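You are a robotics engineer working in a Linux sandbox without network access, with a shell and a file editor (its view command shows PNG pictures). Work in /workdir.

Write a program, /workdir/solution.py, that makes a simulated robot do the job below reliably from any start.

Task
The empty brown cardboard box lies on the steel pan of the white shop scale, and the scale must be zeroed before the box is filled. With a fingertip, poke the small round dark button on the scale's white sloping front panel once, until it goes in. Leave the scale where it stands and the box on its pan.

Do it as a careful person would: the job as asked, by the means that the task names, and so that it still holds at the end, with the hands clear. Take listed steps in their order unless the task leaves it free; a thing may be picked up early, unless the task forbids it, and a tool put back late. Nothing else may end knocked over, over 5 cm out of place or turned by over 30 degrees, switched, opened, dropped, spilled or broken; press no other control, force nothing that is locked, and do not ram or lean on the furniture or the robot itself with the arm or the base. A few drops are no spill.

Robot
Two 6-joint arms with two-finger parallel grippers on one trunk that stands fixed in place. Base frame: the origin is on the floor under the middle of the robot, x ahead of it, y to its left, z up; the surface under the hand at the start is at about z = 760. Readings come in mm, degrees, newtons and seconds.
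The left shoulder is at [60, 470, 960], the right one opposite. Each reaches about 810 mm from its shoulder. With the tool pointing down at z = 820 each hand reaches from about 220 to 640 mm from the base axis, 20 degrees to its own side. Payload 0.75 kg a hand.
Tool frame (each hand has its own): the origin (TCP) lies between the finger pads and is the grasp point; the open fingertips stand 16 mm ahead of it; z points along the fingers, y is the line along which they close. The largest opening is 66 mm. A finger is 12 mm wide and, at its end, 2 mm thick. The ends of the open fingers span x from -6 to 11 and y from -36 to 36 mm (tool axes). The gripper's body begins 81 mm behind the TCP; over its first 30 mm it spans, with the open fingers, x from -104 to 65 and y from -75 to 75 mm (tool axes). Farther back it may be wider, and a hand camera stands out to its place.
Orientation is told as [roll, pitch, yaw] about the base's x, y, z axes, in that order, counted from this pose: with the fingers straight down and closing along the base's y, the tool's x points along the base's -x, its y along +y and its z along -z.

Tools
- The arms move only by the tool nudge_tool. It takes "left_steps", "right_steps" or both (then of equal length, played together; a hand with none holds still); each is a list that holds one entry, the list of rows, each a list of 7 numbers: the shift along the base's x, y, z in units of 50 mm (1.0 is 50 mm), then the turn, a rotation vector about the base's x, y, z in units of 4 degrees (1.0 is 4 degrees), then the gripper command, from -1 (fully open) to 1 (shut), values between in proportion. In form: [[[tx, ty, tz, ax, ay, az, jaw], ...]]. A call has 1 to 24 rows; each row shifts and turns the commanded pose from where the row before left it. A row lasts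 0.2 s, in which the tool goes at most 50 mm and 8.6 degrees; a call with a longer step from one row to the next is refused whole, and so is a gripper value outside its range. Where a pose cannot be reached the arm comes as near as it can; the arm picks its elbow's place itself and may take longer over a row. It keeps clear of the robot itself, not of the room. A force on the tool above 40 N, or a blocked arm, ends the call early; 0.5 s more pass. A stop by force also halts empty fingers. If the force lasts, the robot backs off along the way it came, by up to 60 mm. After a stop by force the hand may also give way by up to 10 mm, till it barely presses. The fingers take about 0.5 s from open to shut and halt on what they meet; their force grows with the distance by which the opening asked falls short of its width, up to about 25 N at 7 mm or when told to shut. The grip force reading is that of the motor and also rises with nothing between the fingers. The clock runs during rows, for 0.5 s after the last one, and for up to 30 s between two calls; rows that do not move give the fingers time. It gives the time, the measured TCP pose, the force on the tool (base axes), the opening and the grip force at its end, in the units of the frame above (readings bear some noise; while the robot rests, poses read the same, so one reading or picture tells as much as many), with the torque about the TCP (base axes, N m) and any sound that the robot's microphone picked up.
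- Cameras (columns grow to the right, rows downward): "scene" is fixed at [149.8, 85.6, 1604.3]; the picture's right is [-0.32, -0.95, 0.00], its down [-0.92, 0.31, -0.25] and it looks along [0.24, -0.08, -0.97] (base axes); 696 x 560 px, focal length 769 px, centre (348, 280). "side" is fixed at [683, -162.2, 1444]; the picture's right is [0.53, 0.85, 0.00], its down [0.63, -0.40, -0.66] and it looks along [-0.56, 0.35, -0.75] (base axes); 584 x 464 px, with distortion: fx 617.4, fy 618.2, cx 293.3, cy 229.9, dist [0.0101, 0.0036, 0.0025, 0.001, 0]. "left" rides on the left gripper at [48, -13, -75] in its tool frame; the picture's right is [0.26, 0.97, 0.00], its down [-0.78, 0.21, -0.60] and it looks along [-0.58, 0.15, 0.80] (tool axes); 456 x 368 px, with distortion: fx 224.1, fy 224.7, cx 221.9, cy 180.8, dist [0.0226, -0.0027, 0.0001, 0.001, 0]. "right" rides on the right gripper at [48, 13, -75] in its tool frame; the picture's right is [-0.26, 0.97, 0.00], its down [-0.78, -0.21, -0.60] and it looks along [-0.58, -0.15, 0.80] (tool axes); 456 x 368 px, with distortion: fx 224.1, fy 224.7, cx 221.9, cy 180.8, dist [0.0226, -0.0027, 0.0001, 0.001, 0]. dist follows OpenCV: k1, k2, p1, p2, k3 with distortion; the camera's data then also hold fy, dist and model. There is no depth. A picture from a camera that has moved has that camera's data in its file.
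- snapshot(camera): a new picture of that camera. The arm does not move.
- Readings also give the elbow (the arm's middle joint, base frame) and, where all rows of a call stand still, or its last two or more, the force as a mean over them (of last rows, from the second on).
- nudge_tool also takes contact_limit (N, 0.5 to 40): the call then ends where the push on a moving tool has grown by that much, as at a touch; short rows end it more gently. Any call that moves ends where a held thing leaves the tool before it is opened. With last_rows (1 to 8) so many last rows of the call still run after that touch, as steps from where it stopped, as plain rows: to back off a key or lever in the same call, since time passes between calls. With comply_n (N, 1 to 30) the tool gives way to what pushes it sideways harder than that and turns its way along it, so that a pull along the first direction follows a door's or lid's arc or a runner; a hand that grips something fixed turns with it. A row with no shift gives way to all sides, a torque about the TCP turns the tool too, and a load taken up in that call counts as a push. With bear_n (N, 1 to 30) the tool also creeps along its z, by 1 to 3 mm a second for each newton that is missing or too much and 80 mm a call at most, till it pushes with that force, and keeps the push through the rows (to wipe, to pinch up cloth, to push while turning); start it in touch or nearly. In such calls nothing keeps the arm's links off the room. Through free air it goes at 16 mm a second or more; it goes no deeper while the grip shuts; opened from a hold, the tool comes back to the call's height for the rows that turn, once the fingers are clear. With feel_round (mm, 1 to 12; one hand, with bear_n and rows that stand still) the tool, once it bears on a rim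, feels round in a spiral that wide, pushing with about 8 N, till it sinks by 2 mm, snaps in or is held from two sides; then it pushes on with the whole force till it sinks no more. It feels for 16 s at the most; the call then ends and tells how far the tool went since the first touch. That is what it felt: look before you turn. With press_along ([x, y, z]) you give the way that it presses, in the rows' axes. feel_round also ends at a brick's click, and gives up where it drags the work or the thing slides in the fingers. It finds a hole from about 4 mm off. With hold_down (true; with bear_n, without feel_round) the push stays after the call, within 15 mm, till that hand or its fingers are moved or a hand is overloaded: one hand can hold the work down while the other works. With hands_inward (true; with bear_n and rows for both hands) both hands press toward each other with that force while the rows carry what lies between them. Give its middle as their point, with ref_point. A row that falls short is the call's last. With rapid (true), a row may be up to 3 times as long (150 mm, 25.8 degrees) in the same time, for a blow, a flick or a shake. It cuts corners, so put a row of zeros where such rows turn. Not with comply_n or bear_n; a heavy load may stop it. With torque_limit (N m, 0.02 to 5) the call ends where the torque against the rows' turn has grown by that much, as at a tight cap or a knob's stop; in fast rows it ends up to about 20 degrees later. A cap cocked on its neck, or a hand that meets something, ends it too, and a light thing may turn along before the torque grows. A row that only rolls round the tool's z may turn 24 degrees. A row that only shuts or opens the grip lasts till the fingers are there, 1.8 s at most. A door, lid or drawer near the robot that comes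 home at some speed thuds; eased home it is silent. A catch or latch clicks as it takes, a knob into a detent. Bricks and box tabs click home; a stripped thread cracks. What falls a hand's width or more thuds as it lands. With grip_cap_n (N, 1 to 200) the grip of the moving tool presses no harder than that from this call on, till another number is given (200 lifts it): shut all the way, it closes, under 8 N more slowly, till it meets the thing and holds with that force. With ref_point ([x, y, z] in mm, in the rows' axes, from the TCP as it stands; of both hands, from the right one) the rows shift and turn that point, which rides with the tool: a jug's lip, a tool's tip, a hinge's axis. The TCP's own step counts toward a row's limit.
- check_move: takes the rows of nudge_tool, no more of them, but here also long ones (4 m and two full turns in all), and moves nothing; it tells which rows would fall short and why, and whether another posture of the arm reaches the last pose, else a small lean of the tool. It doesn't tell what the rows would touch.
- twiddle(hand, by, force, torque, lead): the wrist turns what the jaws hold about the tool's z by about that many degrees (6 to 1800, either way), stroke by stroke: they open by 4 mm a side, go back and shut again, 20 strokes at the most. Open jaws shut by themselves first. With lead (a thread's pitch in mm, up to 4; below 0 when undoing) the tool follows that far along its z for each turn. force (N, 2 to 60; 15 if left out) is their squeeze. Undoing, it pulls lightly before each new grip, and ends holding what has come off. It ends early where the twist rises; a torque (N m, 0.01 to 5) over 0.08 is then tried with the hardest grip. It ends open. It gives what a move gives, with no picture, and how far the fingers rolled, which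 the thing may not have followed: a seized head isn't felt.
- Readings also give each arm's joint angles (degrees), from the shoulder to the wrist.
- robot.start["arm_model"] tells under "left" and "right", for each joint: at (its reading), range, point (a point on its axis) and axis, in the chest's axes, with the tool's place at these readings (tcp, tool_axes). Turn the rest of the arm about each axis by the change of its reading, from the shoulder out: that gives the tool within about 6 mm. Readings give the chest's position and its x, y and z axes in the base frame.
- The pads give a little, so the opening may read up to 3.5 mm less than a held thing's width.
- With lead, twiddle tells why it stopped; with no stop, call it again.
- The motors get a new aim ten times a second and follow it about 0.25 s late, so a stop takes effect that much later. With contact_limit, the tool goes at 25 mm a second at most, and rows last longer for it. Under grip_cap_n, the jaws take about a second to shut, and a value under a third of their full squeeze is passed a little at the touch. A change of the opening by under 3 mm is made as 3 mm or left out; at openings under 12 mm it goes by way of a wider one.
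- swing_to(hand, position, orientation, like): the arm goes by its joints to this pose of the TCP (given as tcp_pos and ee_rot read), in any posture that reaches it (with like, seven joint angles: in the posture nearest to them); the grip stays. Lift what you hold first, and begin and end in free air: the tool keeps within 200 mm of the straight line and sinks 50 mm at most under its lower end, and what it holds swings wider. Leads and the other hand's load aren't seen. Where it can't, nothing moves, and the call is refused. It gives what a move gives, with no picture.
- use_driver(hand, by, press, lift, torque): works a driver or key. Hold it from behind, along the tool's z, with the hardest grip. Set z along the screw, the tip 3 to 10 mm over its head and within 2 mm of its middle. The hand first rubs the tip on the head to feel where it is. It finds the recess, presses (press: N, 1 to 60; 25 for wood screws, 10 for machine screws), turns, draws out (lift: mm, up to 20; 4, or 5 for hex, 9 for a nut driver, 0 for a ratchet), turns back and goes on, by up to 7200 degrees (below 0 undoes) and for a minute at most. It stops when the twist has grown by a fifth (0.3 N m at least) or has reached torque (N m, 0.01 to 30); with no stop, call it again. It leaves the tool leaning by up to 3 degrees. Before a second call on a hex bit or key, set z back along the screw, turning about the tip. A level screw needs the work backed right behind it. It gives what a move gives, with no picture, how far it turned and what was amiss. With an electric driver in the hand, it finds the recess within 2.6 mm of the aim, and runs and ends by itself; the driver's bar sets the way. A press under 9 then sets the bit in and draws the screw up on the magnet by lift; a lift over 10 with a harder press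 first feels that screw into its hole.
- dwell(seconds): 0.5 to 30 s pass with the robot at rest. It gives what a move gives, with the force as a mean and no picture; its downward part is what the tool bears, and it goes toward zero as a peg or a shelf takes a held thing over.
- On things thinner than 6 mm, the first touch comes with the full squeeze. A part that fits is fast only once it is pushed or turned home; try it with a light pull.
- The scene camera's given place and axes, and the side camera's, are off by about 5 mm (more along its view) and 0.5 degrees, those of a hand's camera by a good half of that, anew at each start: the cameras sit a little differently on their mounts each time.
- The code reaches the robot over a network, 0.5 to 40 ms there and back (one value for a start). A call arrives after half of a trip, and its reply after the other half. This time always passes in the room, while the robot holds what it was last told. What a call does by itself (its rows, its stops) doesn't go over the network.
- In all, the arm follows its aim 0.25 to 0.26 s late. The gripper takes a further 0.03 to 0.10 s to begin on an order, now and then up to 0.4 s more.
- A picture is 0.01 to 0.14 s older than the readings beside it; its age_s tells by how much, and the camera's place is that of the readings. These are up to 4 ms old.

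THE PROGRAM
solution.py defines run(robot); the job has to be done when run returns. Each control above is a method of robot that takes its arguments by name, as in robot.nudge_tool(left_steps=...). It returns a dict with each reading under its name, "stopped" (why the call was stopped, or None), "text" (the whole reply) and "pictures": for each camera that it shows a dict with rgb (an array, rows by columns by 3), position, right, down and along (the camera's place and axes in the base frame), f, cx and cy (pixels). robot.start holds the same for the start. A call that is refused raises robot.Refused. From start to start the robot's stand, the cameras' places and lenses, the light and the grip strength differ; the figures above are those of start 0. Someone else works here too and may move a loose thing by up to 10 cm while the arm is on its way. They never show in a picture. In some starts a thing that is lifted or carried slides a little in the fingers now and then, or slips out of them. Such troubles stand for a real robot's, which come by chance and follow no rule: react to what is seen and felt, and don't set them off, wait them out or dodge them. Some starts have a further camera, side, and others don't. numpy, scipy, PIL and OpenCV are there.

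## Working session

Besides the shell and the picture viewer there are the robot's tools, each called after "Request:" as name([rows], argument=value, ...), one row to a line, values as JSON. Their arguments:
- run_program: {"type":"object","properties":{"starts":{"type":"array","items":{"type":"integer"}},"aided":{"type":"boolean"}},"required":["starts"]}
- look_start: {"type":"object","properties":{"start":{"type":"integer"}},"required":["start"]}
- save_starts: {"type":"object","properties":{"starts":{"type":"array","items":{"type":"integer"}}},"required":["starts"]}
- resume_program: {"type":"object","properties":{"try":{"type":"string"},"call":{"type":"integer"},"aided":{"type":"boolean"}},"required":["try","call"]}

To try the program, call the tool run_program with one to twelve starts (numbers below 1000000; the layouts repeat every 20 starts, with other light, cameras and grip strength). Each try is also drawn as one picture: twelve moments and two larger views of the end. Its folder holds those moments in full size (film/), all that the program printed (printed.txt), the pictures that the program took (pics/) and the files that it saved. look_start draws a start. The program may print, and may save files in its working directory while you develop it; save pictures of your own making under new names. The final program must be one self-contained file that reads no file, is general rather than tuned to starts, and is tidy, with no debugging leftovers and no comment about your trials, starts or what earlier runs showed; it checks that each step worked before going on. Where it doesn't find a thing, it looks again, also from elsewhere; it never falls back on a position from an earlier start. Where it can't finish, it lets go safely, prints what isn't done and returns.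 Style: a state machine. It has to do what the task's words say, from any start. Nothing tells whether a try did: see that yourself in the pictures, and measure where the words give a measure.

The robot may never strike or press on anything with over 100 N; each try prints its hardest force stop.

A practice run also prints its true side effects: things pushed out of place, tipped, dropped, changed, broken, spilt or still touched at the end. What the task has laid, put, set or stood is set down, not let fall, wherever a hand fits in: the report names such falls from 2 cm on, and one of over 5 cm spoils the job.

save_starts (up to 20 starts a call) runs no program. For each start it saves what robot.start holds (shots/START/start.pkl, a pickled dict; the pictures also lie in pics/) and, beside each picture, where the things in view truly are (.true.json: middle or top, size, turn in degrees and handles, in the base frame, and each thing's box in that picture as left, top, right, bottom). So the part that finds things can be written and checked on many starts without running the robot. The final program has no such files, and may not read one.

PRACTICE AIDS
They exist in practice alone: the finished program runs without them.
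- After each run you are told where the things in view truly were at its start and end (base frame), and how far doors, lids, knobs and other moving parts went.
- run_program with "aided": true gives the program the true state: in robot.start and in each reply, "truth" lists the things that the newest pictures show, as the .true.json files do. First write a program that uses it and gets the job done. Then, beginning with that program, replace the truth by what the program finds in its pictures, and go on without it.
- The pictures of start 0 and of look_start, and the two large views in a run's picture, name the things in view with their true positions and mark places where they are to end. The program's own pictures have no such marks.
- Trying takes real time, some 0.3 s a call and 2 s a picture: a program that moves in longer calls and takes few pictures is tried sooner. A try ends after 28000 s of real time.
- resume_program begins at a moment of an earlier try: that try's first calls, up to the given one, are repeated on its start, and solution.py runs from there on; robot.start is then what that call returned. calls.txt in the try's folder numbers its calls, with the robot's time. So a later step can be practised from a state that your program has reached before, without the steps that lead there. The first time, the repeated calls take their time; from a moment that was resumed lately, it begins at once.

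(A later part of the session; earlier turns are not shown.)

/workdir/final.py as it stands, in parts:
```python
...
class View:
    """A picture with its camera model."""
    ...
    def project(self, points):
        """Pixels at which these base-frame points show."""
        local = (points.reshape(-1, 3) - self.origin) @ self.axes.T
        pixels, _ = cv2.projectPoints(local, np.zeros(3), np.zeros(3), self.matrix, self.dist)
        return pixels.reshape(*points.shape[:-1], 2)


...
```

Request:
run_program(starts=[31009,31010,31011,31012,31013,31014,31015,31016,31017,31018,31019,31020])

```text
start 31009: the program ran to its end; ended at 84 s after 98 calls; force stops 0; side effects: none; picture: runs/012_start31009/film.png
truly, at the start (base frame, mm): shop scale tare button middle [416.0, 20.0, 824.0], slid to -0.0 (shut 0.0, open 2.0); box lid middle [590.0, 84.0, 913.0], turned to -0.0 degrees (shut 0.0, open 98.0); order box middle [590.0, 80.0, 894.0], turned -90.0 degrees; shop scale middle [570.0, 80.0, 970.0], turned -90.0 degrees; box lid middle [416.0, -434.0, 1129.0], turned to -0.0 degrees (shut 0.0, open 98.0); takeaway box middle [413.0, -427.0, 1175.0], turned 177.0 degrees; box lid middle [417.0, -427.0, 1194.0], turned to -0.0 degrees (shut 0.0, open 98.0); box lid middle [420.0, -453.0, 1001.0], turned to -0.0 degrees (shut 0.0, open 98.0); box lid middle [418.0, -458.0, 1065.0], turned to -0.0 degrees (shut 0.0, open 98.0); box lid middle [419.0, -444.0, 936.0], turned to -0.0 degrees (shut 0.0, open 98.0); takeaway box middle [415.0, -444.0, 918.0], turned 177.0 degrees; lid right corner tab middle [583.0, 318.0, 763.0], turned to 0.0 degrees (shut 85.0, open 0.0); lid right corner tab middle [577.0, 323.0, 761.0], turned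 to 0.0 degrees (shut 85.0, open 0.0); box lid middle [420.0, -453.0, 872.0], turned to -0.0 degrees (shut 0.0, open 98.0)
truly, at the end (base frame, mm): shop scale tare button middle [416.0, 20.0, 824.0], slid to -0.0 (shut 0.0, open 2.0); box lid middle [416.0, -434.0, 1129.0], turned to -0.0 degrees (shut 0.0, open 98.0); box lid middle [417.0, -427.0, 1194.0], turned to -0.0 degrees (shut 0.0, open 98.0); takeaway box middle [413.0, -427.0, 1175.0], turned 177.0 degrees; box lid middle [418.0, -458.0, 1065.0], turned to -0.0 degrees (shut 0.0, open 98.0); box lid middle [420.0, -453.0, 1001.0], turned to -0.0 degrees (shut 0.0, open 98.0); box lid middle [419.0, -444.0, 936.0], turned to -0.0 degrees (shut 0.0, open 98.0); box lid middle [420.0, -453.0, 872.0], turned to -0.0 degrees (shut 0.0, open 98.0); box lid middle [590.0, 84.0, 913.0], turned to -0.0 degrees (shut 0.0, open 98.0); box lid middle [422.0, -446.0, 808.0], turned to -0.0 degrees (shut 0.0, open 98.0); order box middle [590.0, 80.0, 894.0], turned -90.0 degrees
truly, parts that move: shop scale tare button slides from 0 (shut) to 2 (open) mm: -0 at the start, -0 to 2 on the way, -0 at the end; box lid turns from 0 (shut) to 98 (open) degrees: -0 at the start, -0 to -0 on the way, -0 at the end; box lid turns from 0 (shut) to 98 (open) degrees: -0 at the start, -0 to -0 on the way, -0 at the end; box lid turns from 0 (shut) to 98 (open) degrees: -0 at the start, -0 to -0 on the way, -0 at the end; box lid turns from 0 (shut) to 98 (open) degrees: -0 at the start, -0 to -0 on the way, -0 at the end; box lid turns from 0 (shut) to 98 (open) degrees: -0 at the start, -0 to -0 on the way, -0 at the end; box lid turns from 0 (shut) to 98 (open) degrees: -0 at the start, -0 to -0 on the way, -0 at the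 end; lid right corner tab turns from 85 (shut) to 0 (open) degrees: 0 at the start, 0 to 0 on the way, 0 at the end
Attempt 1: the shut fingertips were not seen.
Attempt 2: the shut fingertips were not seen.
Attempt 3: the shut fingertips were not seen.
Attempt 4: the shut fingertips were not seen.
Done: the button was poked and the display reads 0.

start 31010: the program ran to its end; ended at 24 s after 24 calls; force stops 0; side effects: none; picture: runs/012_start31010/film.png
truly, at the start (base frame, mm): shop scale tare button middle [516.0, 20.0, 824.0], slid to -0.0 (shut 0.0, open 2.0); box lid middle [516.0, -434.0, 1129.0], turned to -0.0 degrees (shut 0.0, open 98.0); box lid middle [520.0, -453.0, 1001.0], turned to -0.0 degrees (shut 0.0, open 98.0); box lid middle [518.0, -458.0, 1065.0], turned to -0.0 degrees (shut 0.0, open 98.0); takeaway box middle [513.0, -427.0, 1175.0], turned 177.0 degrees; box lid middle [519.0, -444.0, 936.0], turned to -0.0 degrees (shut 0.0, open 98.0); box lid middle [517.0, -427.0, 1194.0], turned to -0.0 degrees (shut 0.0, open 98.0); takeaway box middle [514.0, -458.0, 1046.0], turned 177.0 degrees; box lid middle [690.0, 84.0, 913.0], turned to -0.0 degrees (shut 0.0, open 98.0); order box middle [690.0, 80.0, 894.0], turned -90.0 degrees; box lid middle [520.0, -453.0, 872.0], turned to -0.0 degrees (shut 0.0, open 98.0); shop scale middle [670.0, 80.0, 970.0], turned -90.0 degrees; box lid middle [522.0, -446.0, 808.0], turned to -0.0 degrees (shut 0.0, open 98.0)
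truly, at the end (base frame, mm): shop scale tare button middle [516.0, 20.0, 824.0], slid to -0.0 (shut 0.0, open 2.0); box lid middle [516.0, -434.0, 1129.0], turned to -0.0 degrees (shut 0.0, open 98.0); box lid middle [517.0, -427.0, 1194.0], turned to -0.0 degrees (shut 0.0, open 98.0); takeaway box middle [512.0, -434.0, 1111.0], turned 176.0 degrees; takeaway box middle [513.0, -427.0, 1175.0], turned 177.0 degrees; box lid middle [518.0, -458.0, 1065.0], turned to -0.0 degrees (shut 0.0, open 98.0); box lid middle [520.0, -453.0, 1001.0], turned to -0.0 degrees (shut 0.0, open 98.0); box lid middle [519.0, -444.0, 936.0], turned to -0.0 degrees (shut 0.0, open 98.0)
truly, parts that move: shop scale tare button slides from 0 (shut) to 2 (open) mm: -0 at the start, -0 to 2 on the way, -0 at the end; box lid turns from 0 (shut) to 98 (open) degrees: -0 at the start, -0 to -0 on the way, -0 at the end; box lid turns from 0 (shut) to 98 (open) degrees: -0 at the start, -0 to -0 on the way, -0 at the end; box lid turns from 0 (shut) to 98 (open) degrees: -0 at the start, -0 to -0 on the way, -0 at the end; box lid turns from 0 (shut) to 98 (open) degrees: -0 at the start, -0 to -0 on the way, -0 at the end; box lid turns from 0 (shut) to 98 (open) degrees: -0 at the start, -0 to -0 on the way, -0 at the end; box lid turns from 0 (shut) to 98 (open) degrees: -0 at the start, -0 to -0 on the way, -0 at the end; box lid turns from 0 (shut) to 98 (open) degrees: -0 at the start, -0 to -0 on the way, -0 at the end
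Done: the button was poked and the display reads 0.

start 31011: the program ran to its end; ended at 24 s after 25 calls; force stops 0; side effects: none; picture: runs/012_start31011/film.png
truly, at the start (base frame, mm): shop scale tare button middle [466.0, 20.0, 824.0], slid to -0.0 (shut 0.0, open 2.0); box lid middle [640.0, 84.0, 913.0], turned to -0.0 degrees (shut 0.0, open 98.0); order box middle [640.0, 80.0, 894.0], turned -90.0 degrees; shop scale middle [620.0, 80.0, 970.0], turned -90.0 degrees; lid right corner tab middle [627.0, 323.0, 761.0], turned to 0.0 degrees (shut 85.0, open 0.0); lid right corner tab middle [633.0, 318.0, 763.0], turned to 0.0 degrees (shut 85.0, open 0.0); box lid middle [466.0, -434.0, 1129.0], turned to -0.0 degrees (shut 0.0, open 98.0); takeaway box middle [462.0, -434.0, 1111.0], turned 176.0 degrees; box lid middle [468.0, -458.0, 1065.0], turned to -0.0 degrees (shut 0.0, open 98.0); box lid middle [470.0, -453.0, 1001.0], turned to -0.0 degrees (shut 0.0, open 98.0); box lid middle [469.0, -444.0, 936.0], turned to -0.0 degrees (shut 0.0, open 98.0); takeaway box middle [464.0, -458.0, 1046.0], turned 177.0 degrees; takeaway box middle [466.0, -453.0, 982.0], turned 176.0 degrees; lid right flap middle [633.0, 454.0, 763.0], turned to 0.0 degrees (shut 73.0, open 0.0); lid right flap middle [628.0, 459.0, 761.0], turned to 0.0 degrees (shut 73.0, open 0.0)
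truly, at the end (base frame, mm): shop scale tare button middle [466.0, 20.0, 824.0], slid to -0.0 (shut 0.0, open 2.0); box lid middle [466.0, -434.0, 1129.0], turned to -0.0 degrees (shut 0.0, open 98.0); takeaway box middle [462.0, -434.0, 1111.0], turned 176.0 degrees; box lid middle [468.0, -458.0, 1065.0], turned to -0.0 degrees (shut 0.0, open 98.0); box lid middle [470.0, -453.0, 1001.0], turned to -0.0 degrees (shut 0.0, open 98.0); takeaway box middle [464.0, -458.0, 1046.0], turned 177.0 degrees; box lid middle [469.0, -444.0, 936.0], turned to -0.0 degrees (shut 0.0, open 98.0); takeaway box middle [466.0, -453.0, 982.0], turned 176.0 degrees; box lid middle [470.0, -453.0, 872.0], turned to -0.0 degrees (shut 0.0, open 98.0)
truly, parts that move: shop scale tare button slides from 0 (shut) to 2 (open) mm: -0 at the start, -0 to 2 on the way, -0 at the end; box lid turns from 0 (shut) to 98 (open) degrees: -0 at the start, -0 to -0 on the way, -0 at the end; lid right corner tab turns from 85 (shut) to 0 (open) degrees: 0 at the start, 0 to 0 on the way, 0 at the end; lid right corner tab turns from 85 (shut) to 0 (open) degrees: 0 at the start, 0 to 0 on the way, 0 at the end; box lid turns from 0 (shut) to 98 (open) degrees: -0 at the start, -0 to -0 on the way, -0 at the end; box lid turns from 0 (shut) to 98 (open) degrees: -0 at the start, -0 to -0 on the way, -0 at the end; box lid turns from 0 (shut) to 98 (open) degrees: -0 at the start, -0 to -0 on the way, -0 at the end; box lid turns from 0 (shut) to 98 (open) degrees: -0 at the start, -0 to -0 on the way, -0 at the end
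Done: the button was poked and the display reads 0.

start 31012: the program ran to its end; ended at 24 s after 24 calls; force stops 0; side effects: none; picture: runs/012_start31012/film.png
truly, at the start (base frame, mm): shop scale tare button middle [466.0, 20.0, 824.0], slid to -0.0 (shut 0.0, open 2.0); box lid middle [469.0, -444.0, 936.0], turned to -0.0 degrees (shut 0.0, open 98.0); box lid middle [471.0, -453.0, 1001.0], turned to -0.0 degrees (shut 0.0, open 98.0); takeaway box middle [466.0, -444.0, 918.0], turned 177.0 degrees; box lid middle [640.0, 84.0, 913.0], turned to -0.0 degrees (shut 0.0, open 98.0); order box middle [640.0, 81.0, 894.0], turned -90.0 degrees; box lid middle [470.0, -453.0, 872.0], turned to -0.0 degrees (shut 0.0, open 98.0); shop scale middle [620.0, 80.0, 970.0], turned -90.0 degrees; takeaway box middle [467.0, -453.0, 853.0], turned 178.0 degrees; box lid middle [472.0, -446.0, 808.0], turned to -0.0 degrees (shut 0.0, open 98.0); takeaway box middle [468.0, -446.0, 789.0], turned 176.0 degrees; lid right corner tab middle [627.0, 323.0, 761.0], turned to 0.0 degrees (shut 85.0, open 0.0); lid right corner tab middle [633.0, 318.0, 763.0], turned to 0.0 degrees (shut 85.0, open 0.0); lid right flap middle [633.0, 454.0, 763.0], turned to 0.0 degrees (shut 73.0, open 0.0); lid right flap middle [628.0, 459.0, 761.0], turned to 0.0 degrees (shut 73.0, open 0.0)
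truly, at the end (base frame, mm): shop scale tare button middle [466.0, 20.0, 824.0], slid to -0.0 (shut 0.0, open 2.0); box lid middle [468.0, -458.0, 1065.0], turned to -0.0 degrees (shut 0.0, open 98.0); box lid middle [471.0, -453.0, 1001.0], turned to -0.0 degrees (shut 0.0, open 98.0); box lid middle [469.0, -444.0, 936.0], turned to -0.0 degrees (shut 0.0, open 98.0); box lid middle [470.0, -453.0, 872.0], turned to -0.0 degrees (shut 0.0, open 98.0)
truly, parts that move: shop scale tare button slides from 0 (shut) to 2 (open) mm: -0 at the start, -0 to 2 on the way, -0 at the end; box lid turns from 0 (shut) to 98 (open) degrees: -0 at the start, -0 to -0 on the way, -0 at the end; box lid turns from 0 (shut) to 98 (open) degrees: -0 at the start, -0 to -0 on the way, -0 at the end; box lid turns from 0 (shut) to 98 (open) degrees: -0 at the start, -0 to -0 on the way, -0 at the end; box lid turns from 0 (shut) to 98 (open) degrees: -0 at the start, -0 to -0 on the way, -0 at the end; box lid turns from 0 (shut) to 98 (open) degrees: -0 at the start, -0 to -0 on the way, -0 at the end; lid right corner tab turns from 85 (shut) to 0 (open) degrees: 0 at the start, 0 to 0 on the way, 0 at the end; lid right corner tab turns from 85 (shut) to 0 (open) degrees: 0 at the start, 0 to 0 on the way, 0 at the end
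Done: the button was poked and the display reads 0.

start 31013: the program ran to its end; ended at 23 s after 24 calls; force stops 0; side effects: none; picture: runs/012_start31013/film.png
truly, at the start (base frame, mm): shop scale tare button middle [466.0, 20.0, 824.0], slid to -0.0 (shut 0.0, open 2.0); box lid middle [640.0, 84.0, 913.0], turned to -0.0 degrees (shut 0.0, open 98.0); shop scale middle [620.0, 80.0, 970.0], turned -90.0 degrees; box lid middle [469.0, -444.0, 936.0], turned to -0.0 degrees (shut 0.0, open 98.0); order box middle [640.0, 81.0, 894.0], turned -90.0 degrees; box lid middle [471.0, -453.0, 1001.0], turned to -0.0 degrees (shut 0.0, open 98.0); takeaway box middle [463.0, -434.0, 1111.0], turned 176.0 degrees; box lid middle [470.0, -453.0, 872.0], turned to -0.0 degrees (shut 0.0, open 98.0); box lid middle [466.0, -434.0, 1129.0], turned to -0.0 degrees (shut 0.0, open 98.0); box lid middle [468.0, -458.0, 1065.0], turned to -0.0 degrees (shut 0.0, open 98.0); takeaway box middle [467.0, -453.0, 853.0], turned 178.0 degrees; box lid middle [472.0, -446.0, 808.0], turned to -0.0 degrees (shut 0.0, open 98.0); takeaway box middle [468.0, -446.0, 789.0], turned 176.0 degrees
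truly, at the end (base frame, mm): shop scale tare button middle [466.0, 20.0, 824.0], slid to -0.0 (shut 0.0, open 2.0); box lid middle [466.0, -434.0, 1129.0], turned to -0.0 degrees (shut 0.0, open 98.0); takeaway box middle [463.0, -434.0, 1111.0], turned 176.0 degrees; box lid middle [468.0, -458.0, 1065.0], turned to -0.0 degrees (shut 0.0, open 98.0); box lid middle [471.0, -453.0, 1001.0], turned to -0.0 degrees (shut 0.0, open 98.0); box lid middle [469.0, -444.0, 936.0], turned to -0.0 degrees (shut 0.0, open 98.0); box lid middle [470.0, -453.0, 872.0], turned to -0.0 degrees (shut 0.0, open 98.0)
truly, parts that move: shop scale tare button slides from 0 (shut) to 2 (open) mm: -0 at the start, -0 to 2 on the way, -0 at the end; box lid turns from 0 (shut) to 98 (open) degrees: -0 at the start, -0 to -0 on the way, -0 at the end; box lid turns from 0 (shut) to 98 (open) degrees: -0 at the start, -0 to -0 on the way, -0 at the end; box lid turns from 0 (shut) to 98 (open) degrees: -0 at the start, -0 to -0 on the way, -0 at the end; box lid turns from 0 (shut) to 98 (open) degrees: -0 at the start, -0 to -0 on the way, -0 at the end; box lid turns from 0 (shut) to 98 (open) degrees: -0 at the start, -0 to -0 on the way, -0 at the end; box lid turns from 0 (shut) to 98 (open) degrees: -0 at the start, -0 to -0 on the way, -0 at the end; box lid turns from 0 (shut) to 98 (open) degrees: -0 at the start, -0 to -0 on the way, -0 at the end
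Done: the button was poked and the display reads 0.

start 31014: the program ran to its end; ended at 25 s after 26 calls; force stops 0; side effects: none; picture: runs/012_start31014/film.png
truly, at the start (base frame, mm): shop scale tare button middle [466.0, 20.0, 824.0], slid to -0.0 (shut 0.0, open 2.0); box lid middle [640.0, 84.0, 913.0], turned to -0.0 degrees (shut 0.0, open 98.0); box lid middle [469.0, -444.0, 936.0], turned to -0.0 degrees (shut 0.0, open 98.0); box lid middle [470.0, -453.0, 1001.0], turned to -0.0 degrees (shut 0.0, open 98.0); shop scale middle [620.0, 80.0, 970.0], turned -90.0 degrees; takeaway box middle [462.0, -434.0, 1111.0], turned 176.0 degrees; order box middle [640.0, 80.0, 894.0], turned -90.0 degrees; box lid middle [466.0, -434.0, 1129.0], turned to -0.0 degrees (shut 0.0, open 98.0); box lid middle [470.0, -453.0, 872.0], turned to -0.0 degrees (shut 0.0, open 98.0); box lid middle [468.0, -458.0, 1065.0], turned to -0.0 degrees (shut 0.0, open 98.0); takeaway box middle [463.0, -427.0, 1175.0], turned 177.0 degrees; takeaway box middle [466.0, -453.0, 853.0], turned 178.0 degrees; box lid middle [472.0, -446.0, 808.0], turned to -0.0 degrees (shut 0.0, open 98.0); box lid middle [467.0, -427.0, 1194.0], turned to -0.0 degrees (shut 0.0, open 98.0); takeaway box middle [468.0, -446.0, 789.0], turned 176.0 degrees
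truly, at the end (base frame, mm): shop scale tare button middle [466.0, 20.0, 824.0], slid to -0.0 (shut 0.0, open 2.0); box lid middle [466.0, -434.0, 1129.0], turned to -0.0 degrees (shut 0.0, open 98.0); takeaway box middle [462.0, -434.0, 1111.0], turned 176.0 degrees; box lid middle [467.0, -427.0, 1194.0], turned to -0.0 degrees (shut 0.0, open 98.0); takeaway box middle [463.0, -427.0, 1175.0], turned 177.0 degrees; box lid middle [468.0, -458.0, 1065.0], turned to -0.0 degrees (shut 0.0, open 98.0); box lid middle [470.0, -453.0, 1001.0], turned to -0.0 degrees (shut 0.0, open 98.0); box lid middle [469.0, -444.0, 936.0], turned to -0.0 degrees (shut 0.0, open 98.0); box lid middle [470.0, -453.0, 872.0], turned to -0.0 degrees (shut 0.0, open 98.0)
truly, parts that move: shop scale tare button slides from 0 (shut) to 2 (open) mm: -0 at the start, -0 to 2 on the way, -0 at the end; box lid turns from 0 (shut) to 98 (open) degrees: -0 at the start, -0 to -0 on the way, -0 at the end; box lid turns from 0 (shut) to 98 (open) degrees: -0 at the start, -0 to -0 on the way, -0 at the end; box lid turns from 0 (shut) to 98 (open) degrees: -0 at the start, -0 to -0 on the way, -0 at the end; box lid turns from 0 (shut) to 98 (open) degrees: -0 at the start, -0 to -0 on the way, -0 at the end; box lid turns from 0 (shut) to 98 (open) degrees: -0 at the start, -0 to -0 on the way, -0 at the end; box lid turns from 0 (shut) to 98 (open) degrees: -0 at the start, -0 to -0 on the way, -0 at the end; box lid turns from 0 (shut) to 98 (open) degrees: -0 at the start, -0 to -0 on the way, -0 at the end
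Done: the button was poked and the display reads 0.

start 31015: the program ran to its end; ended at 24 s after 25 calls; force stops 0; side effects: none; picture: runs/012_start31015/film.png
truly, at the start (base frame, mm): shop scale tare button middle [466.0, 20.0, 824.0], slid to -0.0 (shut 0.0, open 2.0); box lid middle [466.0, -434.0, 1129.0], turned to -0.0 degrees (shut 0.0, open 98.0); box lid middle [470.0, -453.0, 1001.0], turned to -0.0 degrees (shut 0.0, open 98.0); box lid middle [468.0, -458.0, 1065.0], turned to -0.0 degrees (shut 0.0, open 98.0); box lid middle [469.0, -444.0, 936.0], turned to -0.0 degrees (shut 0.0, open 98.0); takeaway box middle [464.0, -458.0, 1046.0], turned 177.0 degrees; takeaway box middle [466.0, -453.0, 982.0], turned 176.0 degrees; box lid middle [470.0, -453.0, 872.0], turned to -0.0 degrees (shut 0.0, open 98.0); box lid middle [472.0, -446.0, 808.0], turned to -0.0 degrees (shut 0.0, open 98.0); box lid middle [640.0, 84.0, 913.0], turned to -0.0 degrees (shut 0.0, open 98.0); takeaway box middle [468.0, -446.0, 789.0], turned 176.0 degrees; shop scale middle [620.0, 80.0, 970.0], turned -90.0 degrees
truly, at the end (base frame, mm): shop scale tare button middle [466.0, 20.0, 824.0], slid to -0.0 (shut 0.0, open 2.0); box lid middle [466.0, -434.0, 1129.0], turned to -0.0 degrees (shut 0.0, open 98.0); takeaway box middle [462.0, -434.0, 1111.0], turned 176.0 degrees; box lid middle [468.0, -458.0, 1065.0], turned to -0.0 degrees (shut 0.0, open 98.0); box lid middle [470.0, -453.0, 1001.0], turned to -0.0 degrees (shut 0.0, open 98.0); takeaway box middle [464.0, -458.0, 1046.0], turned 177.0 degrees; box lid middle [469.0, -444.0, 936.0], turned to -0.0 degrees (shut 0.0, open 98.0); takeaway box middle [466.0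, -453.0, 982.0], turned 176.0 degrees; box lid middle [470.0, -453.0, 872.0], turned to -0.0 degrees (shut 0.0, open 98.0)
truly, parts that move: shop scale tare button slides from 0 (shut) to 2 (open) mm: -0 at the start, -0 to 2 on the way, -0 at the end; box lid turns from 0 (shut) to 98 (open) degrees: -0 at the start, -0 to -0 on the way, -0 at the end; box lid turns from 0 (shut) to 98 (open) degrees: -0 at the start, -0 to -0 on the way, -0 at the end; box lid turns from 0 (shut) to 98 (open) degrees: -0 at the start, -0 to -0 on the way, -0 at the end; box lid turns from 0 (shut) to 98 (open) degrees: -0 at the start, -0 to -0 on the way, -0 at the end; box lid turns from 0 (shut) to 98 (open) degrees: -0 at the start, -0 to -0 on the way, -0 at the end; box lid turns from 0 (shut) to 98 (open) degrees: -0 at the start, -0 to -0 on the way, -0 at the end; box lid turns from 0 (shut) to 98 (open) degrees: -0 at the start, -0 to -0 on the way, -0 at the end
Done: the button was poked and the display reads 0.

start 31016: the program ran to its end; ended at 24 s after 25 calls; force stops 0; side effects: none; picture: runs/012_start31016/film.png
truly, at the start (base frame, mm): shop scale tare button middle [466.0, 20.0, 824.0], slid to -0.0 (shut 0.0, open 2.0); box lid middle [640.0, 84.0, 913.0], turned to -0.0 degrees (shut 0.0, open 98.0); order box middle [640.0, 81.0, 894.0], turned -90.0 degrees; shop scale middle [620.0, 80.0, 970.0], turned -90.0 degrees; box lid middle [466.0, -434.0, 1129.0], turned to -0.0 degrees (shut 0.0, open 98.0); takeaway box middle [463.0, -434.0, 1111.0], turned 176.0 degrees; box lid middle [468.0, -458.0, 1065.0], turned to -0.0 degrees (shut 0.0, open 98.0); box lid middle [471.0, -453.0, 1001.0], turned to -0.0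 degrees (shut 0.0, open 98.0); takeaway box middle [465.0, -458.0, 1046.0], turned 177.0 degrees; box lid middle [469.0, -444.0, 936.0], turned to -0.0 degrees (shut 0.0, open 98.0); box lid middle [470.0, -453.0, 872.0], turned to -0.0 degrees (shut 0.0, open 98.0); lid right corner tab middle [627.0, 323.0, 761.0], turned to 0.0 degrees (shut 85.0, open 0.0); lid right corner tab middle [633.0, 318.0, 763.0], turned to 0.0 degrees (shut 85.0, open 0.0)
truly, at the end (base frame, mm): shop scale tare button middle [466.0, 20.0, 824.0], slid to -0.0 (shut 0.0, open 2.0); box lid middle [466.0, -434.0, 1129.0], turned to -0.0 degrees (shut 0.0, open 98.0); takeaway box middle [463.0, -434.0, 1111.0], turned 176.0 degrees; box lid middle [468.0, -458.0, 1065.0], turned to -0.0 degrees (shut 0.0, open 98.0); box lid middle [471.0, -453.0, 1001.0], turned to -0.0 degrees (shut 0.0, open 98.0); box lid middle [469.0, -444.0, 936.0], turned to -0.0 degrees (shut 0.0, open 98.0); box lid middle [470.0, -453.0, 872.0], turned to -0.0 degrees (shut 0.0, open 98.0)
truly, parts that move: shop scale tare button slides from 0 (shut) to 2 (open) mm: -0 at the start, -0 to 2 on the way, -0 at the end; box lid turns from 0 (shut) to 98 (open) degrees: -0 at the start, -0 to -0 on the way, -0 at the end; box lid turns from 0 (shut) to 98 (open) degrees: -0 at the start, -0 to -0 on the way, -0 at the end; box lid turns from 0 (shut) to 98 (open) degrees: -0 at the start, -0 to -0 on the way, -0 at the end; box lid turns from 0 (shut) to 98 (open) degrees: -0 at the start, -0 to -0 on the way, -0 at the end; box lid turns from 0 (shut) to 98 (open) degrees: -0 at the start, -0 to -0 on the way, -0 at the end; box lid turns from 0 (shut) to 98 (open) degrees: -0 at the start, -0 to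 -0 on the way, -0 at the end; lid right corner tab turns from 85 (shut) to 0 (open) degrees: 0 at the start, 0 to 0 on the way, 0 at the end
Done: the button was poked and the display reads 0.

start 31017: the program ran to its end; ended at 25 s after 25 calls; force stops 0; side effects: none; picture: runs/012_start31017/film.png
truly, at the start (base frame, mm): shop scale tare button middle [466.0, 20.0, 824.0], slid to -0.0 (shut 0.0, open 2.0); box lid middle [640.0, 84.0, 913.0], turned to -0.0 degrees (shut 0.0, open 98.0); takeaway box middle [463.0, -434.0, 1111.0], turned 176.0 degrees; box lid middle [471.0, -453.0, 1001.0], turned to -0.0 degrees (shut 0.0, open 98.0); box lid middle [469.0, -444.0, 936.0], turned to -0.0 degrees (shut 0.0, open 98.0); box lid middle [466.0, -434.0, 1129.0], turned to -0.0 degrees (shut 0.0, open 98.0); shop scale middle [620.0, 80.0, 970.0], turned -90.0 degrees; box lid middle [468.0, -458.0, 1065.0], turned to -0.0 degrees (shut 0.0, open 98.0); takeaway box middle [464.0, -427.0, 1175.0], turned 177.0 degrees; takeaway box middle [466.0, -444.0, 918.0], turned 177.0 degrees; box lid middle [468.0, -427.0, 1194.0], turned to -0.0 degrees (shut 0.0, open 98.0); box lid middle [470.0, -453.0, 872.0], turned to -0.0 degrees (shut 0.0, open 98.0); takeaway box middle [467.0, -453.0, 853.0], turned 178.0 degrees; box lid middle [472.0, -446.0, 808.0], turned to -0.0 degrees (shut 0.0, open 98.0); lid right corner tab middle [627.0, 323.0, 761.0], turned to 0.0 degrees (shut 85.0, open 0.0); lid right corner tab middle [633.0, 318.0, 763.0], turned to 0.0 degrees (shut 85.0, open 0.0)
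truly, at the end (base frame, mm): shop scale tare button middle [466.0, 20.0, 824.0], slid to -0.0 (shut 0.0, open 2.0); box lid middle [466.0, -434.0, 1129.0], turned to -0.0 degrees (shut 0.0, open 98.0); takeaway box middle [463.0, -434.0, 1111.0], turned 176.0 degrees; box lid middle [468.0, -427.0, 1194.0], turned to -0.0 degrees (shut 0.0, open 98.0); takeaway box middle [464.0, -427.0, 1175.0], turned 177.0 degrees; box lid middle [468.0, -458.0, 1065.0], turned to -0.0 degrees (shut 0.0, open 98.0); box lid middle [471.0, -453.0, 1001.0], turned to -0.0 degrees (shut 0.0, open 98.0); box lid middle [469.0, -444.0, 936.0], turned to -0.0 degrees (shut 0.0, open 98.0); box lid middle [470.0, -453.0, 872.0], turned to -0.0 degrees (shut 0.0, open 98.0)
truly, parts that move: shop scale tare button slides from 0 (shut) to 2 (open) mm: -0 at the start, -0 to 2 on the way, -0 at the end; box lid turns from 0 (shut) to 98 (open) degrees: -0 at the start, -0 to -0 on the way, -0 at the end; box lid turns from 0 (shut) to 98 (open) degrees: -0 at the start, -0 to -0 on the way, -0 at the end; box lid turns from 0 (shut) to 98 (open) degrees: -0 at the start, -0 to -0 on the way, -0 at the end; box lid turns from 0 (shut) to 98 (open) degrees: -0 at the start, -0 to -0 on the way, -0 at the end; box lid turns from 0 (shut) to 98 (open) degrees: -0 at the start, -0 to -0 on the way, -0 at the end; box lid turns from 0 (shut) to 98 (open) degrees: -0 at the start, -0 to -0 on the way, -0 at the end; box lid turns from 0 (shut) to 98 (open) degrees: -0 at the start, -0 to -0 on the way, -0 at the end
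Done: the button was poked and the display reads 0.

start 31018: the program ran to its end; ended at 23 s after 24 calls; force stops 0; side effects: none; picture: runs/012_start31018/film.png
truly, at the start (base frame, mm): shop scale tare button middle [466.0, 20.0, 824.0], slid to -0.0 (shut 0.0, open 2.0); box lid middle [640.0, 84.0, 913.0], turned to -0.0 degrees (shut 0.0, open 98.0); order box middle [640.0, 80.0, 894.0], turned -90.0 degrees; shop scale middle [620.0, 80.0, 970.0], turned -90.0 degrees; box lid middle [469.0, -444.0, 936.0], turned to -0.0 degrees (shut 0.0, open 98.0); box lid middle [470.0, -453.0, 1001.0], turned to -0.0 degrees (shut 0.0, open 98.0); lid right corner tab middle [627.0, 323.0, 761.0], turned to 0.0 degrees (shut 85.0, open 0.0); lid right corner tab middle [633.0, 318.0, 763.0], turned to 0.0 degrees (shut 85.0, open 0.0); box lid middle [467.0, -427.0, 1194.0], turned to -0.0 degrees (shut 0.0, open 98.0); box lid middle [470.0, -453.0, 872.0], turned to -0.0 degrees (shut 0.0, open 98.0); takeaway box middle [466.0, -453.0, 853.0], turned 178.0 degrees; box lid middle [472.0, -446.0, 808.0], turned to -0.0 degrees (shut 0.0, open 98.0); lid right flap middle [633.0, 454.0, 763.0], turned to 0.0 degrees (shut 73.0, open 0.0); lid right flap middle [628.0, 459.0, 761.0], turned to 0.0 degrees (shut 73.0, open 0.0)
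truly, at the end (base frame, mm): shop scale tare button middle [466.0, 20.0, 824.0], slid to -0.0 (shut 0.0, open 2.0); box lid middle [466.0, -434.0, 1129.0], turned to -0.0 degrees (shut 0.0, open 98.0); box lid middle [467.0, -427.0, 1194.0], turned to -0.0 degrees (shut 0.0, open 98.0); box lid middle [468.0, -458.0, 1065.0], turned to -0.0 degrees (shut 0.0, open 98.0); box lid middle [470.0, -453.0, 1001.0], turned to -0.0 degrees (shut 0.0, open 98.0); box lid middle [469.0, -444.0, 936.0], turned to -0.0 degrees (shut 0.0, open 98.0); box lid middle [470.0, -453.0, 872.0], turned to -0.0 degrees (shut 0.0, open 98.0)
truly, parts that move: shop scale tare button slides from 0 (shut) to 2 (open) mm: -0 at the start, -0 to 2 on the way, -0 at the end; box lid turns from 0 (shut) to 98 (open) degrees: -0 at the start, -0 to -0 on the way, -0 at the end; box lid turns from 0 (shut) to 98 (open) degrees: -0 at the start, -0 to -0 on the way, -0 at the end; box lid turns from 0 (shut) to 98 (open) degrees: -0 at the start, -0 to -0 on the way, -0 at the end; lid right corner tab turns from 85 (shut) to 0 (open) degrees: 0 at the start, 0 to 0 on the way, 0 at the end; lid right corner tab turns from 85 (shut) to 0 (open) degrees: 0 at the start, 0 to 0 on the way, 0 at the end; box lid turns from 0 (shut) to 98 (open) degrees: -0 at the start, -0 to -0 on the way, -0 at the end; box lid turns from 0 (shut) to 98 (open) degrees: -0 at the start, -0 to -0 on the way, -0 at the end
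Done: the button was poked and the display reads 0.

start 31019: the program ran to its end; ended at 24 s after 24 calls; force stops 0; side effects: none; picture: runs/012_start31019/film.png
truly, at the start (base frame, mm): shop scale tare button middle [466.0, 20.0, 824.0], slid to -0.0 (shut 0.0, open 2.0); box lid middle [640.0, 84.0, 913.0], turned to -0.0 degrees (shut 0.0, open 98.0); order box middle [640.0, 81.0, 894.0], turned -90.0 degrees; shop scale middle [620.0, 80.0, 970.0], turned -90.0 degrees; takeaway box middle [463.0, -434.0, 1111.0], turned 176.0 degrees; box lid middle [466.0, -434.0, 1129.0], turned to -0.0 degrees (shut 0.0, open 98.0); lid right corner tab middle [627.0, 323.0, 761.0], turned to 0.0 degrees (shut 85.0, open 0.0); lid right corner tab middle [633.0, 318.0, 763.0], turned to 0.0 degrees (shut 85.0, open 0.0); box lid middle [471.0, -453.0, 1001.0], turned to -0.0 degrees (shut 0.0, open 98.0); box lid middle [469.0, -444.0, 936.0], turned to -0.0 degrees (shut 0.0, open 98.0); box lid middle [468.0, -458.0, 1065.0], turned to -0.0 degrees (shut 0.0, open 98.0); takeaway box middle [465.0, -458.0, 1046.0], turned 177.0 degrees; takeaway box middle [467.0, -453.0, 982.0], turned 176.0 degrees; box lid middle [468.0, -427.0, 1194.0], turned to -0.0 degrees (shut 0.0, open 98.0); takeaway box middle [466.0, -444.0, 918.0], turned 177.0 degrees; box lid middle [470.0, -453.0, 872.0], turned to -0.0 degrees (shut 0.0, open 98.0)
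truly, at the end (base frame, mm): shop scale tare button middle [466.0, 20.0, 824.0], slid to -0.0 (shut 0.0, open 2.0); box lid middle [466.0, -434.0, 1129.0], turned to -0.0 degrees (shut 0.0, open 98.0); takeaway box middle [463.0, -434.0, 1111.0], turned 176.0 degrees; box lid middle [468.0, -427.0, 1194.0], turned to -0.0 degrees (shut 0.0, open 98.0); box lid middle [468.0, -458.0, 1065.0], turned to -0.0 degrees (shut 0.0, open 98.0); box lid middle [471.0, -453.0, 1001.0], turned to -0.0 degrees (shut 0.0, open 98.0); takeaway box middle [465.0, -458.0, 1046.0], turned 177.0 degrees; box lid middle [469.0, -444.0, 936.0], turned to -0.0 degrees (shut 0.0, open 98.0); takeaway box middle [467.0, -453.0, 982.0], turned 176.0 degrees; box lid middle [470.0, -453.0, 872.0], turned to -0.0 degrees (shut 0.0, open 98.0)
truly, parts that move: shop scale tare button slides from 0 (shut) to 2 (open) mm: -0 at the start, -0 to 2 on the way, -0 at the end; box lid turns from 0 (shut) to 98 (open) degrees: -0 at the start, -0 to -0 on the way, -0 at the end; box lid turns from 0 (shut) to 98 (open) degrees: -0 at the start, -0 to -0 on the way, -0 at the end; lid right corner tab turns from 85 (shut) to 0 (open) degrees: 0 at the start, 0 to 0 on the way, 0 at the end; lid right corner tab turns from 85 (shut) to 0 (open) degrees: 0 at the start, 0 to 0 on the way, 0 at the end; box lid turns from 0 (shut) to 98 (open) degrees: -0 at the start, -0 to -0 on the way, -0 at the end; box lid turns from 0 (shut) to 98 (open) degrees: -0 at the start, -0 to -0 on the way, -0 at the end; box lid turns from 0 (shut) to 98 (open) degrees: -0 at the start, -0 to -0 on the way, -0 at the end
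Done: the button was poked and the display reads 0.

start 31020: the program ran to its end; ended at 24 s after 25 calls; force stops 0; side effects: none; picture: runs/012_start31020/film.png
truly, at the start (base frame, mm): shop scale tare button middle [416.0, 20.0, 824.0], slid to -0.0 (shut 0.0, open 2.0); takeaway box middle [413.0, -434.0, 1111.0], turned 176.0 degrees; box lid middle [416.0, -434.0, 1129.0], turned to -0.0 degrees (shut 0.0, open 98.0); takeaway box middle [414.0, -427.0, 1175.0], turned 177.0 degrees; box lid middle [421.0, -453.0, 1001.0], turned to -0.0 degrees (shut 0.0, open 98.0); box lid middle [418.0, -458.0, 1065.0], turned to -0.0 degrees (shut 0.0, open 98.0); box lid middle [419.0, -444.0, 936.0], turned to -0.0 degrees (shut 0.0, open 98.0); box lid middle [418.0, -427.0, 1194.0], turned to -0.0 degrees (shut 0.0, open 98.0); box lid middle [590.0, 84.0, 913.0], turned to -0.0 degrees (shut 0.0, open 98.0); takeaway box middle [417.0, -453.0, 982.0], turned 176.0 degrees; takeaway box middle [416.0, -444.0, 918.0], turned 177.0 degrees; order box middle [590.0, 81.0, 894.0], turned -90.0 degrees; box lid middle [420.0, -453.0, 872.0], turned to -0.0 degrees (shut 0.0, open 98.0); shop scale middle [570.0, 80.0, 970.0], turned -90.0 degrees; takeaway box middle [417.0, -453.0, 853.0], turned 178.0 degrees; box lid middle [422.0, -446.0, 808.0], turned to -0.0 degrees (shut 0.0, open 98.0)
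truly, at the end (base frame, mm): shop scale tare button middle [416.0, 20.0, 824.0], slid to -0.0 (shut 0.0, open 2.0); box lid middle [416.0, -434.0, 1129.0], turned to -0.0 degrees (shut 0.0, open 98.0); takeaway box middle [413.0, -434.0, 1111.0], turned 176.0 degrees; box lid middle [418.0, -427.0, 1194.0], turned to -0.0 degrees (shut 0.0, open 98.0); takeaway box middle [414.0, -427.0, 1175.0], turned 177.0 degrees; box lid middle [418.0, -458.0, 1065.0], turned to -0.0 degrees (shut 0.0, open 98.0); box lid middle [421.0, -453.0, 1001.0], turned to -0.0 degrees (shut 0.0, open 98.0); box lid middle [419.0, -444.0, 936.0], turned to -0.0 degrees (shut 0.0, open 98.0); box lid middle [420.0, -453.0, 872.0], turned to -0.0 degrees (shut 0.0, open 98.0); box lid middle [590.0, 84.0, 913.0], turned to -0.0 degrees (shut 0.0, open 98.0); box lid middle [422.0, -446.0, 808.0], turned to -0.0 degrees (shut 0.0, open 98.0); order box middle [590.0, 80.0, 894.0], turned -90.0 degrees
truly, parts that move: shop scale tare button slides from 0 (shut) to 2 (open) mm: -0 at the start, -0 to 2 on the way, -0 at the end; box lid turns from 0 (shut) to 98 (open) degrees: -0 at the start, -0 to -0 on the way, -0 at the end; box lid turns from 0 (shut) to 98 (open) degrees: -0 at the start, -0 to -0 on the way, -0 at the end; box lid turns from 0 (shut) to 98 (open) degrees: -0 at the start, -0 to -0 on the way, -0 at the end; box lid turns from 0 (shut) to 98 (open) degrees: -0 at the start, -0 to -0 on the way, -0 at the end; box lid turns from 0 (shut) to 98 (open) degrees: -0 at the start, -0 to -0 on the way, -0 at the end; box lid turns from 0 (shut) to 98 (open) degrees: -0 at the start, -0 to -0 on the way, -0 at the end; box lid turns from 0 (shut) to 98 (open) degrees: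 -0 at the start, -0 to -0 on the way, -0 at the end
Done: the button was poked and the display reads 0.
```

```bash
cd /workdir && ls runs/012_start31009/pics | grep png | tr '\n' ' '; cat runs/012_start31009/pics/009_left.json 2>/dev/null | head -c 600; cat t2.py; python3 - <<'E'
import glob,cv2,numpy as np
fs=[f for f in sorted(glob.glob('runs/012_start31009/pics/*_left.png')) if '/000_' not in f]
ims=[]
for f in fs[:20]:
    im=cv2.imread(f)[85:185,172:272]
    im=cv2.resize(im,(300,300),interpolation=cv2.INTER_CUBIC);cv2.putText(im,f[-12:-4],(3,14),0,0.5,(0,0,255),1);ims.append(im)
ims=ims[:8]+ims[16:20]
cv2.imwrite('v/a.png',np.vstack([np.hstack(ims[i:i+4]) for i in range(0,12,4)]))
E
```

```text
000_left.png 000_right.png 000_scene.png 000_side.png 003_scene.png 007_left.png 009_left.png 012_left.png 014_left.png 016_left.png 018_left.png 022_scene.png 026_left.png 028_left.png 031_left.png 033_left.png 035_left.png 039_scene.png 043_left.png 045_left.png 048_left.png 050_left.png 052_left.png 054_left.png 058_scene.png 062_left.png 064_left.png 067_left.png 069_left.png 071_left.png 073_left.png 077_scene.png 081_left.png 083_left.png 086_left.png 088_left.png 090_left.png 092_left.png 109_left.png {"position": [280.0, 55.6, 958.6], "right": [0.1243, 0.9816, -0.1444], "down": [0.4041, 0.0829, 0.9109], "along": [0.9063, -0.1716, -0.3864], "f": 224.1, "cx": 221.9, "cy": 180.8, "fy": 224.7, "dist": [0.0226, -0.0027, 0.0001, 0.001, 0], "model": "radial", "age_s": 0.03}import pickle,numpy as np,final as vis
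from scipy.spatial.transform import Rotation as Ro
R0=np.diag([-1.,1,-1])
for s in (1,3,8,9,10,15):
    B,log=pickle.load(open(f'runs/005_start{s}/log.pkl','rb'))
    o=[];sh=[];D=[];F=None
    for tag,r in log:
        if not tag.startswith('s_'): q=r; continue
        v=vis.View(r['pictures']['left']);p=np.array(q['left_tcp_pos']);R=Ro.from_euler('xyz',q['left_ee_rot'],degrees=True).as_matrix()@R0
        if tag in('s_before','s_after'): D.append(vis.shows_zero(v));continue
        if tag=='s_touch': continue
        G=vis.find_button(v,120,500) if F is None else vis.track_button(v,F);ts=vis.tip_shift(v,p,R)
        F=F if G is None else G
        sh.append(None if ts is None else np.round(ts,1).tolist())
        o.append(tag[2:]+':'+(str(np.round(R.T@(G-B),1)) if G is not None else '-'))
    print(s,*o,D);print('     ',sh)
```

View /workdir/v/a.png

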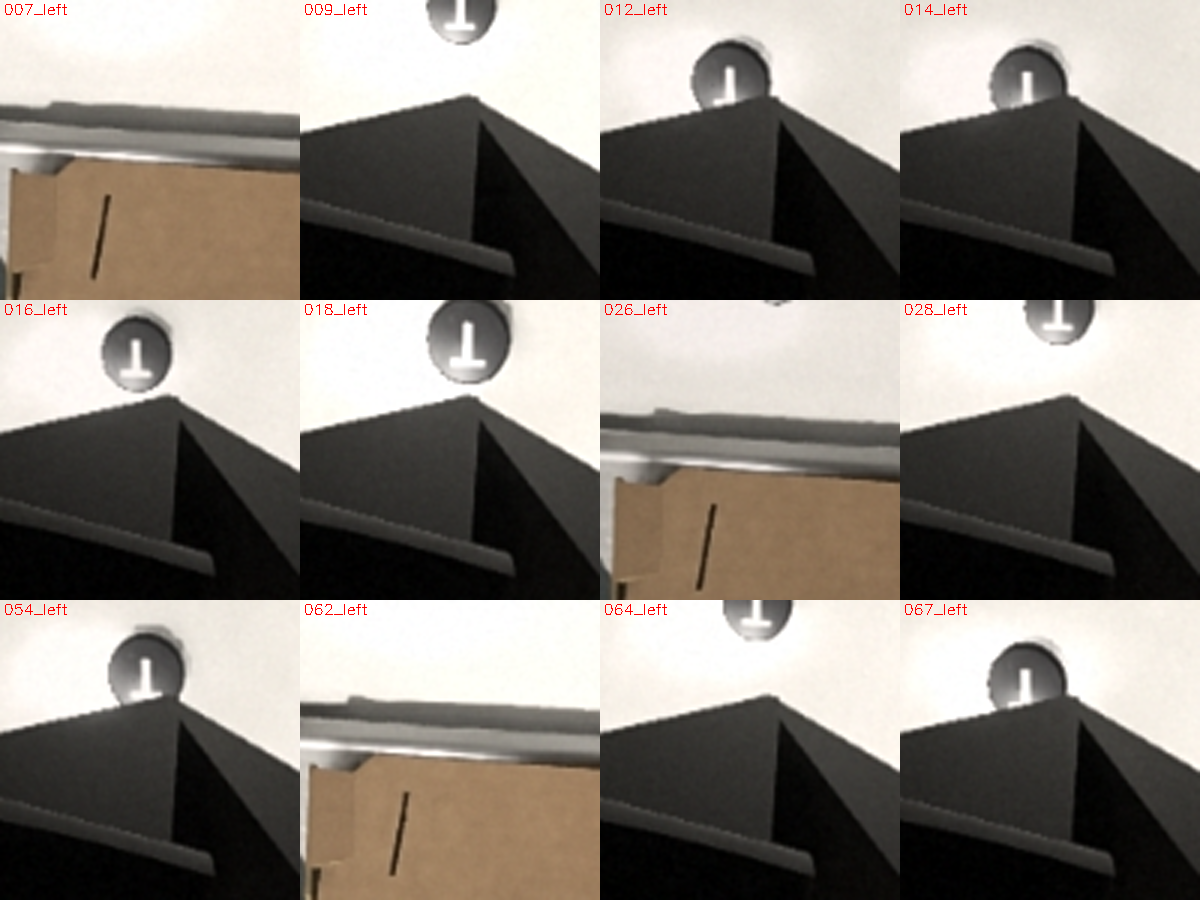

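```bash
cd /workdir && cat > t4.py <<'E'
import glob,cv2,numpy as np,json
from scipy.ndimage import gaussian_filter1d
for d in sorted(glob.glob('runs/0*_start*')):
    if d[5:8] not in('007','008','009','012'): continue
    fs=[f for f in sorted(glob.glob(d+'/pics/*_left.png')+glob.glob(d+'/pics/*_right.png')) if '/000_' not in f]
    out=[]
    for f in fs:
        g=cv2.GaussianBlur(cv2.imread(f).astype(np.float32).mean(2),(0,0),0.7)
        p=g[85:165,180:265]
        fi,gr=np.percentile(p[-1],25),np.median(p[:10])
        if gr<2*fi or fi>70: continue
        o=len(p)-0.5-(p>(fi+gr)/2)[::-1].argmax(0)
        m=np.arange(15,len(o)-15);pk=m[gaussian_filter1d(o,2)[m].argmin()]
        r=[]
        for s in(-1,1):
            c=pk+s*np.arange(3,15);l=np.polyfit(c,o[c],1);r+= [s*l[0],np.abs(np.polyval(l,c)-o[c]).max()]
        out.append('(%d,%d) %.2f/%.1f %.2f/%.1f'%(pk+180,o[pk]+85,*r))
    print(d[5:],' | '.join(out[:3] if '31009' not in d else out[:10]))
E
python3 t4.py
```

```text
007_start10 (217,125) 0.31/0.5 0.71/0.4 | (217,125) 0.31/0.5 0.71/0.4 | (218,124) 0.29/0.6 0.75/0.6
007_start15 (222,139) 0.44/0.4 0.78/0.6 | (222,139) 0.44/0.5 0.78/0.6 | (222,139) 0.44/0.5 0.78/0.6
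007_start3 (225,127) 0.31/0.4 0.69/0.4 | (225,126) 0.29/0.4 0.65/0.5 | (226,126) 0.34/0.4 0.66/0.8
008_start2000 (226,132) 0.41/0.4 0.71/0.5 | (226,132) 0.41/0.4 0.71/0.5 | (226,132) 0.43/0.4 0.71/0.5
008_start2001 (227,130) 0.37/0.5 0.71/0.4 | (227,130) 0.37/0.5 0.71/0.5 | (227,130) 0.39/0.5 0.73/0.5
008_start2002 (223,134) 0.38/0.4 0.74/0.5 | (223,134) 0.38/0.4 0.74/0.5 | (223,134) 0.38/0.4 0.74/0.5
008_start2004 (225,136) 0.45/0.5 0.78/0.5 | (225,136) 0.45/0.5 0.78/0.5 | (225,136) 0.44/0.5 0.78/0.5
008_start2005 (223,132) 0.41/0.4 0.77/0.5 | (224,132) 0.38/0.4 0.77/0.6 | (224,132) 0.38/0.4 0.77/0.6
008_start2006 (228,129) 0.37/0.5 0.69/0.4 | (228,129) 0.34/0.4 0.69/0.4 | (229,129) 0.37/0.5 0.66/0.4
008_start2007 (222,130) 0.34/0.4 0.75/0.7 | (222,130) 0.34/0.4 0.77/0.6 | (222,130) 0.34/0.4 0.75/0.6
008_start2008 (228,140) 0.51/0.3 0.77/0.7 | (228,140) 0.51/0.3 0.78/0.6 | (228,140) 0.51/0.3 0.78/0.5
009_start2000 (211,133) 0.73/0.5 0.43/0.4 | (211,133) 0.70/0.5 0.43/0.4 | (210,133) 0.73/0.5 0.41/0.5
009_start2001 (222,127) 0.69/0.4 0.29/0.4 | (222,127) 0.70/0.5 0.29/0.4 | (222,127) 0.69/0.4 0.29/0.5
012_start31009 (227,116) 0.23/0.6 0.59/0.5 | (223,100) 0.29/0.6 1.30/5.3 | (222,102) 0.94/12.4 1.15/4.0 | (227,116) 0.22/0.5 0.59/0.5 | (227,116) 0.23/0.5 0.59/0.5 | (227,116) 0.23/0.6 0.59/0.5 | (224,100) 0.31/0.9 1.33/5.7 | (221,101) 0.30/0.7 0.84/5.9 | (235,91) -0.02/1.1 0.56/0.5 | (227,116) 0.23/0.6 0.65/0.6
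012_start31010 (225,137) 0.46/0.5 0.74/0.4 | (225,137) 0.46/0.5 0.74/0.4 | (225,137) 0.44/0.4 0.74/0.4
012_start31011 (219,132) 0.37/0.5 0.77/0.6 | (219,132) 0.37/0.5 0.76/0.6 | (219,132) 0.37/0.5 0.74/0.5
012_start31012 (225,133) 0.40/0.4 0.77/0.6 | (225,133) 0.40/0.4 0.77/0.6 | (225,133) 0.40/0.4 0.73/0.5
012_start31013 (228,131) 0.41/0.4 0.77/0.6 | (228,131) 0.41/0.4 0.73/0.6 | (228,131) 0.39/0.5 0.77/0.6
012_start31014 (226,122) 0.29/0.4 0.66/0.5 | (226,122) 0.29/0.4 0.65/0.6 | (226,122) 0.29/0.5 0.66/0.5
012_start31015 (226,131) 0.40/0.5 0.75/0.6 | (226,131) 0.40/0.4 0.71/0.4 | (226,131) 0.40/0.4 0.78/0.5
012_start31016 (223,127) 0.29/0.4 0.70/0.5 | (223,127) 0.29/0.4 0.67/0.5 | (223,127) 0.29/0.5 0.69/0.4
012_start31017 (232,135) 0.47/0.5 0.70/0.5 | (232,135) 0.47/0.5 0.70/0.5 | (232,135) 0.47/0.5 0.71/0.5
012_start31018 (240,144) 2.01/9.0 0.02/0.6 | (221,134) 0.38/0.4 0.78/0.5 | (221,133) 0.41/0.5 0.78/0.5
012_start31019 (226,126) 0.31/0.5 0.66/0.4 | (226,126) 0.31/0.5 0.66/0.4 | (226,126) 0.31/0.5 0.70/0.8
012_start31020 (228,125) 0.31/0.5 0.63/0.5 | (228,125) 0.34/0.4 0.63/0.5 | (228,123) 0.34/0.5 0.63/0.5
```

Request:
save_starts(starts=[31009])

```text
shots/31009: start.pkl, pics/000_scene.true.json, pics/000_right.true.json, pics/000_left.true.json, pics/000_side.true.json
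```

```bash
cd /workdir && cat > t5.py <<'E'
import glob,pickle,numpy as np,final as F,json,cv2
from scipy.spatial.transform import Rotation as Ro
P=[]
for f in sorted(glob.glob('shots/*/start.pkl')):
    s=pickle.load(open(f,'rb'))
    v=F.View(s['pictures']['left']);p=np.array(s['left_tcp_pos']);R=Ro.from_euler('xyz',s['left_ee_rot'],degrees=True).as_matrix()@F.FINGERS_DOWN
    row=np.r_[R.T@(v.origin-p),R.T@v.axes[2],v.project(p+R@F.TIP_CORNER),v.f]
    P.append(row)
    if '31009' in f:
        print('31009',np.round(row,2)); M=(R.T@(v.origin-p),R.T@v.axes.T)
P=np.array(P);np.set_printoptions(suppress=True,precision=2)
print(P.min(0));print(P.max(0));print(P.std(0))
E
python3 t5.py; python3 - <<'E'
import glob,cv2,numpy as np
fs=[f for f in sorted(glob.glob('/workdir/runs/012_start31009/pics/*_left.png')) if '/000_' not in f][-6:]
ims=[]
for f in fs:
    im=cv2.imread(f)[65:185,162:282]
    im=cv2.resize(im,(240,240),interpolation=cv2.INTER_CUBIC);cv2.putText(im,f[-12:-4],(3,14),0,0.5,(0,0,255),1);ims.append(im)
cv2.imwrite('/workdir/v/a.png',np.hstack(ims))
E
```

```text
31009 [ 4.8660e+01 -1.3500e+01 -7.4740e+01 -5.8000e-01  1.5000e-01  8.0000e-01
  2.2812e+02  1.3436e+02  2.2410e+02]
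[ 46.99 -13.76 -74.9   -0.58   0.15   0.8  224.66 131.04 224.1 ]
[ 49.32 -11.79 -73.8   -0.57   0.16   0.8  229.46 135.86 224.1 ]
[0.53 0.53 0.2  0.   0.   0.   1.15 1.13 0.  ]
```

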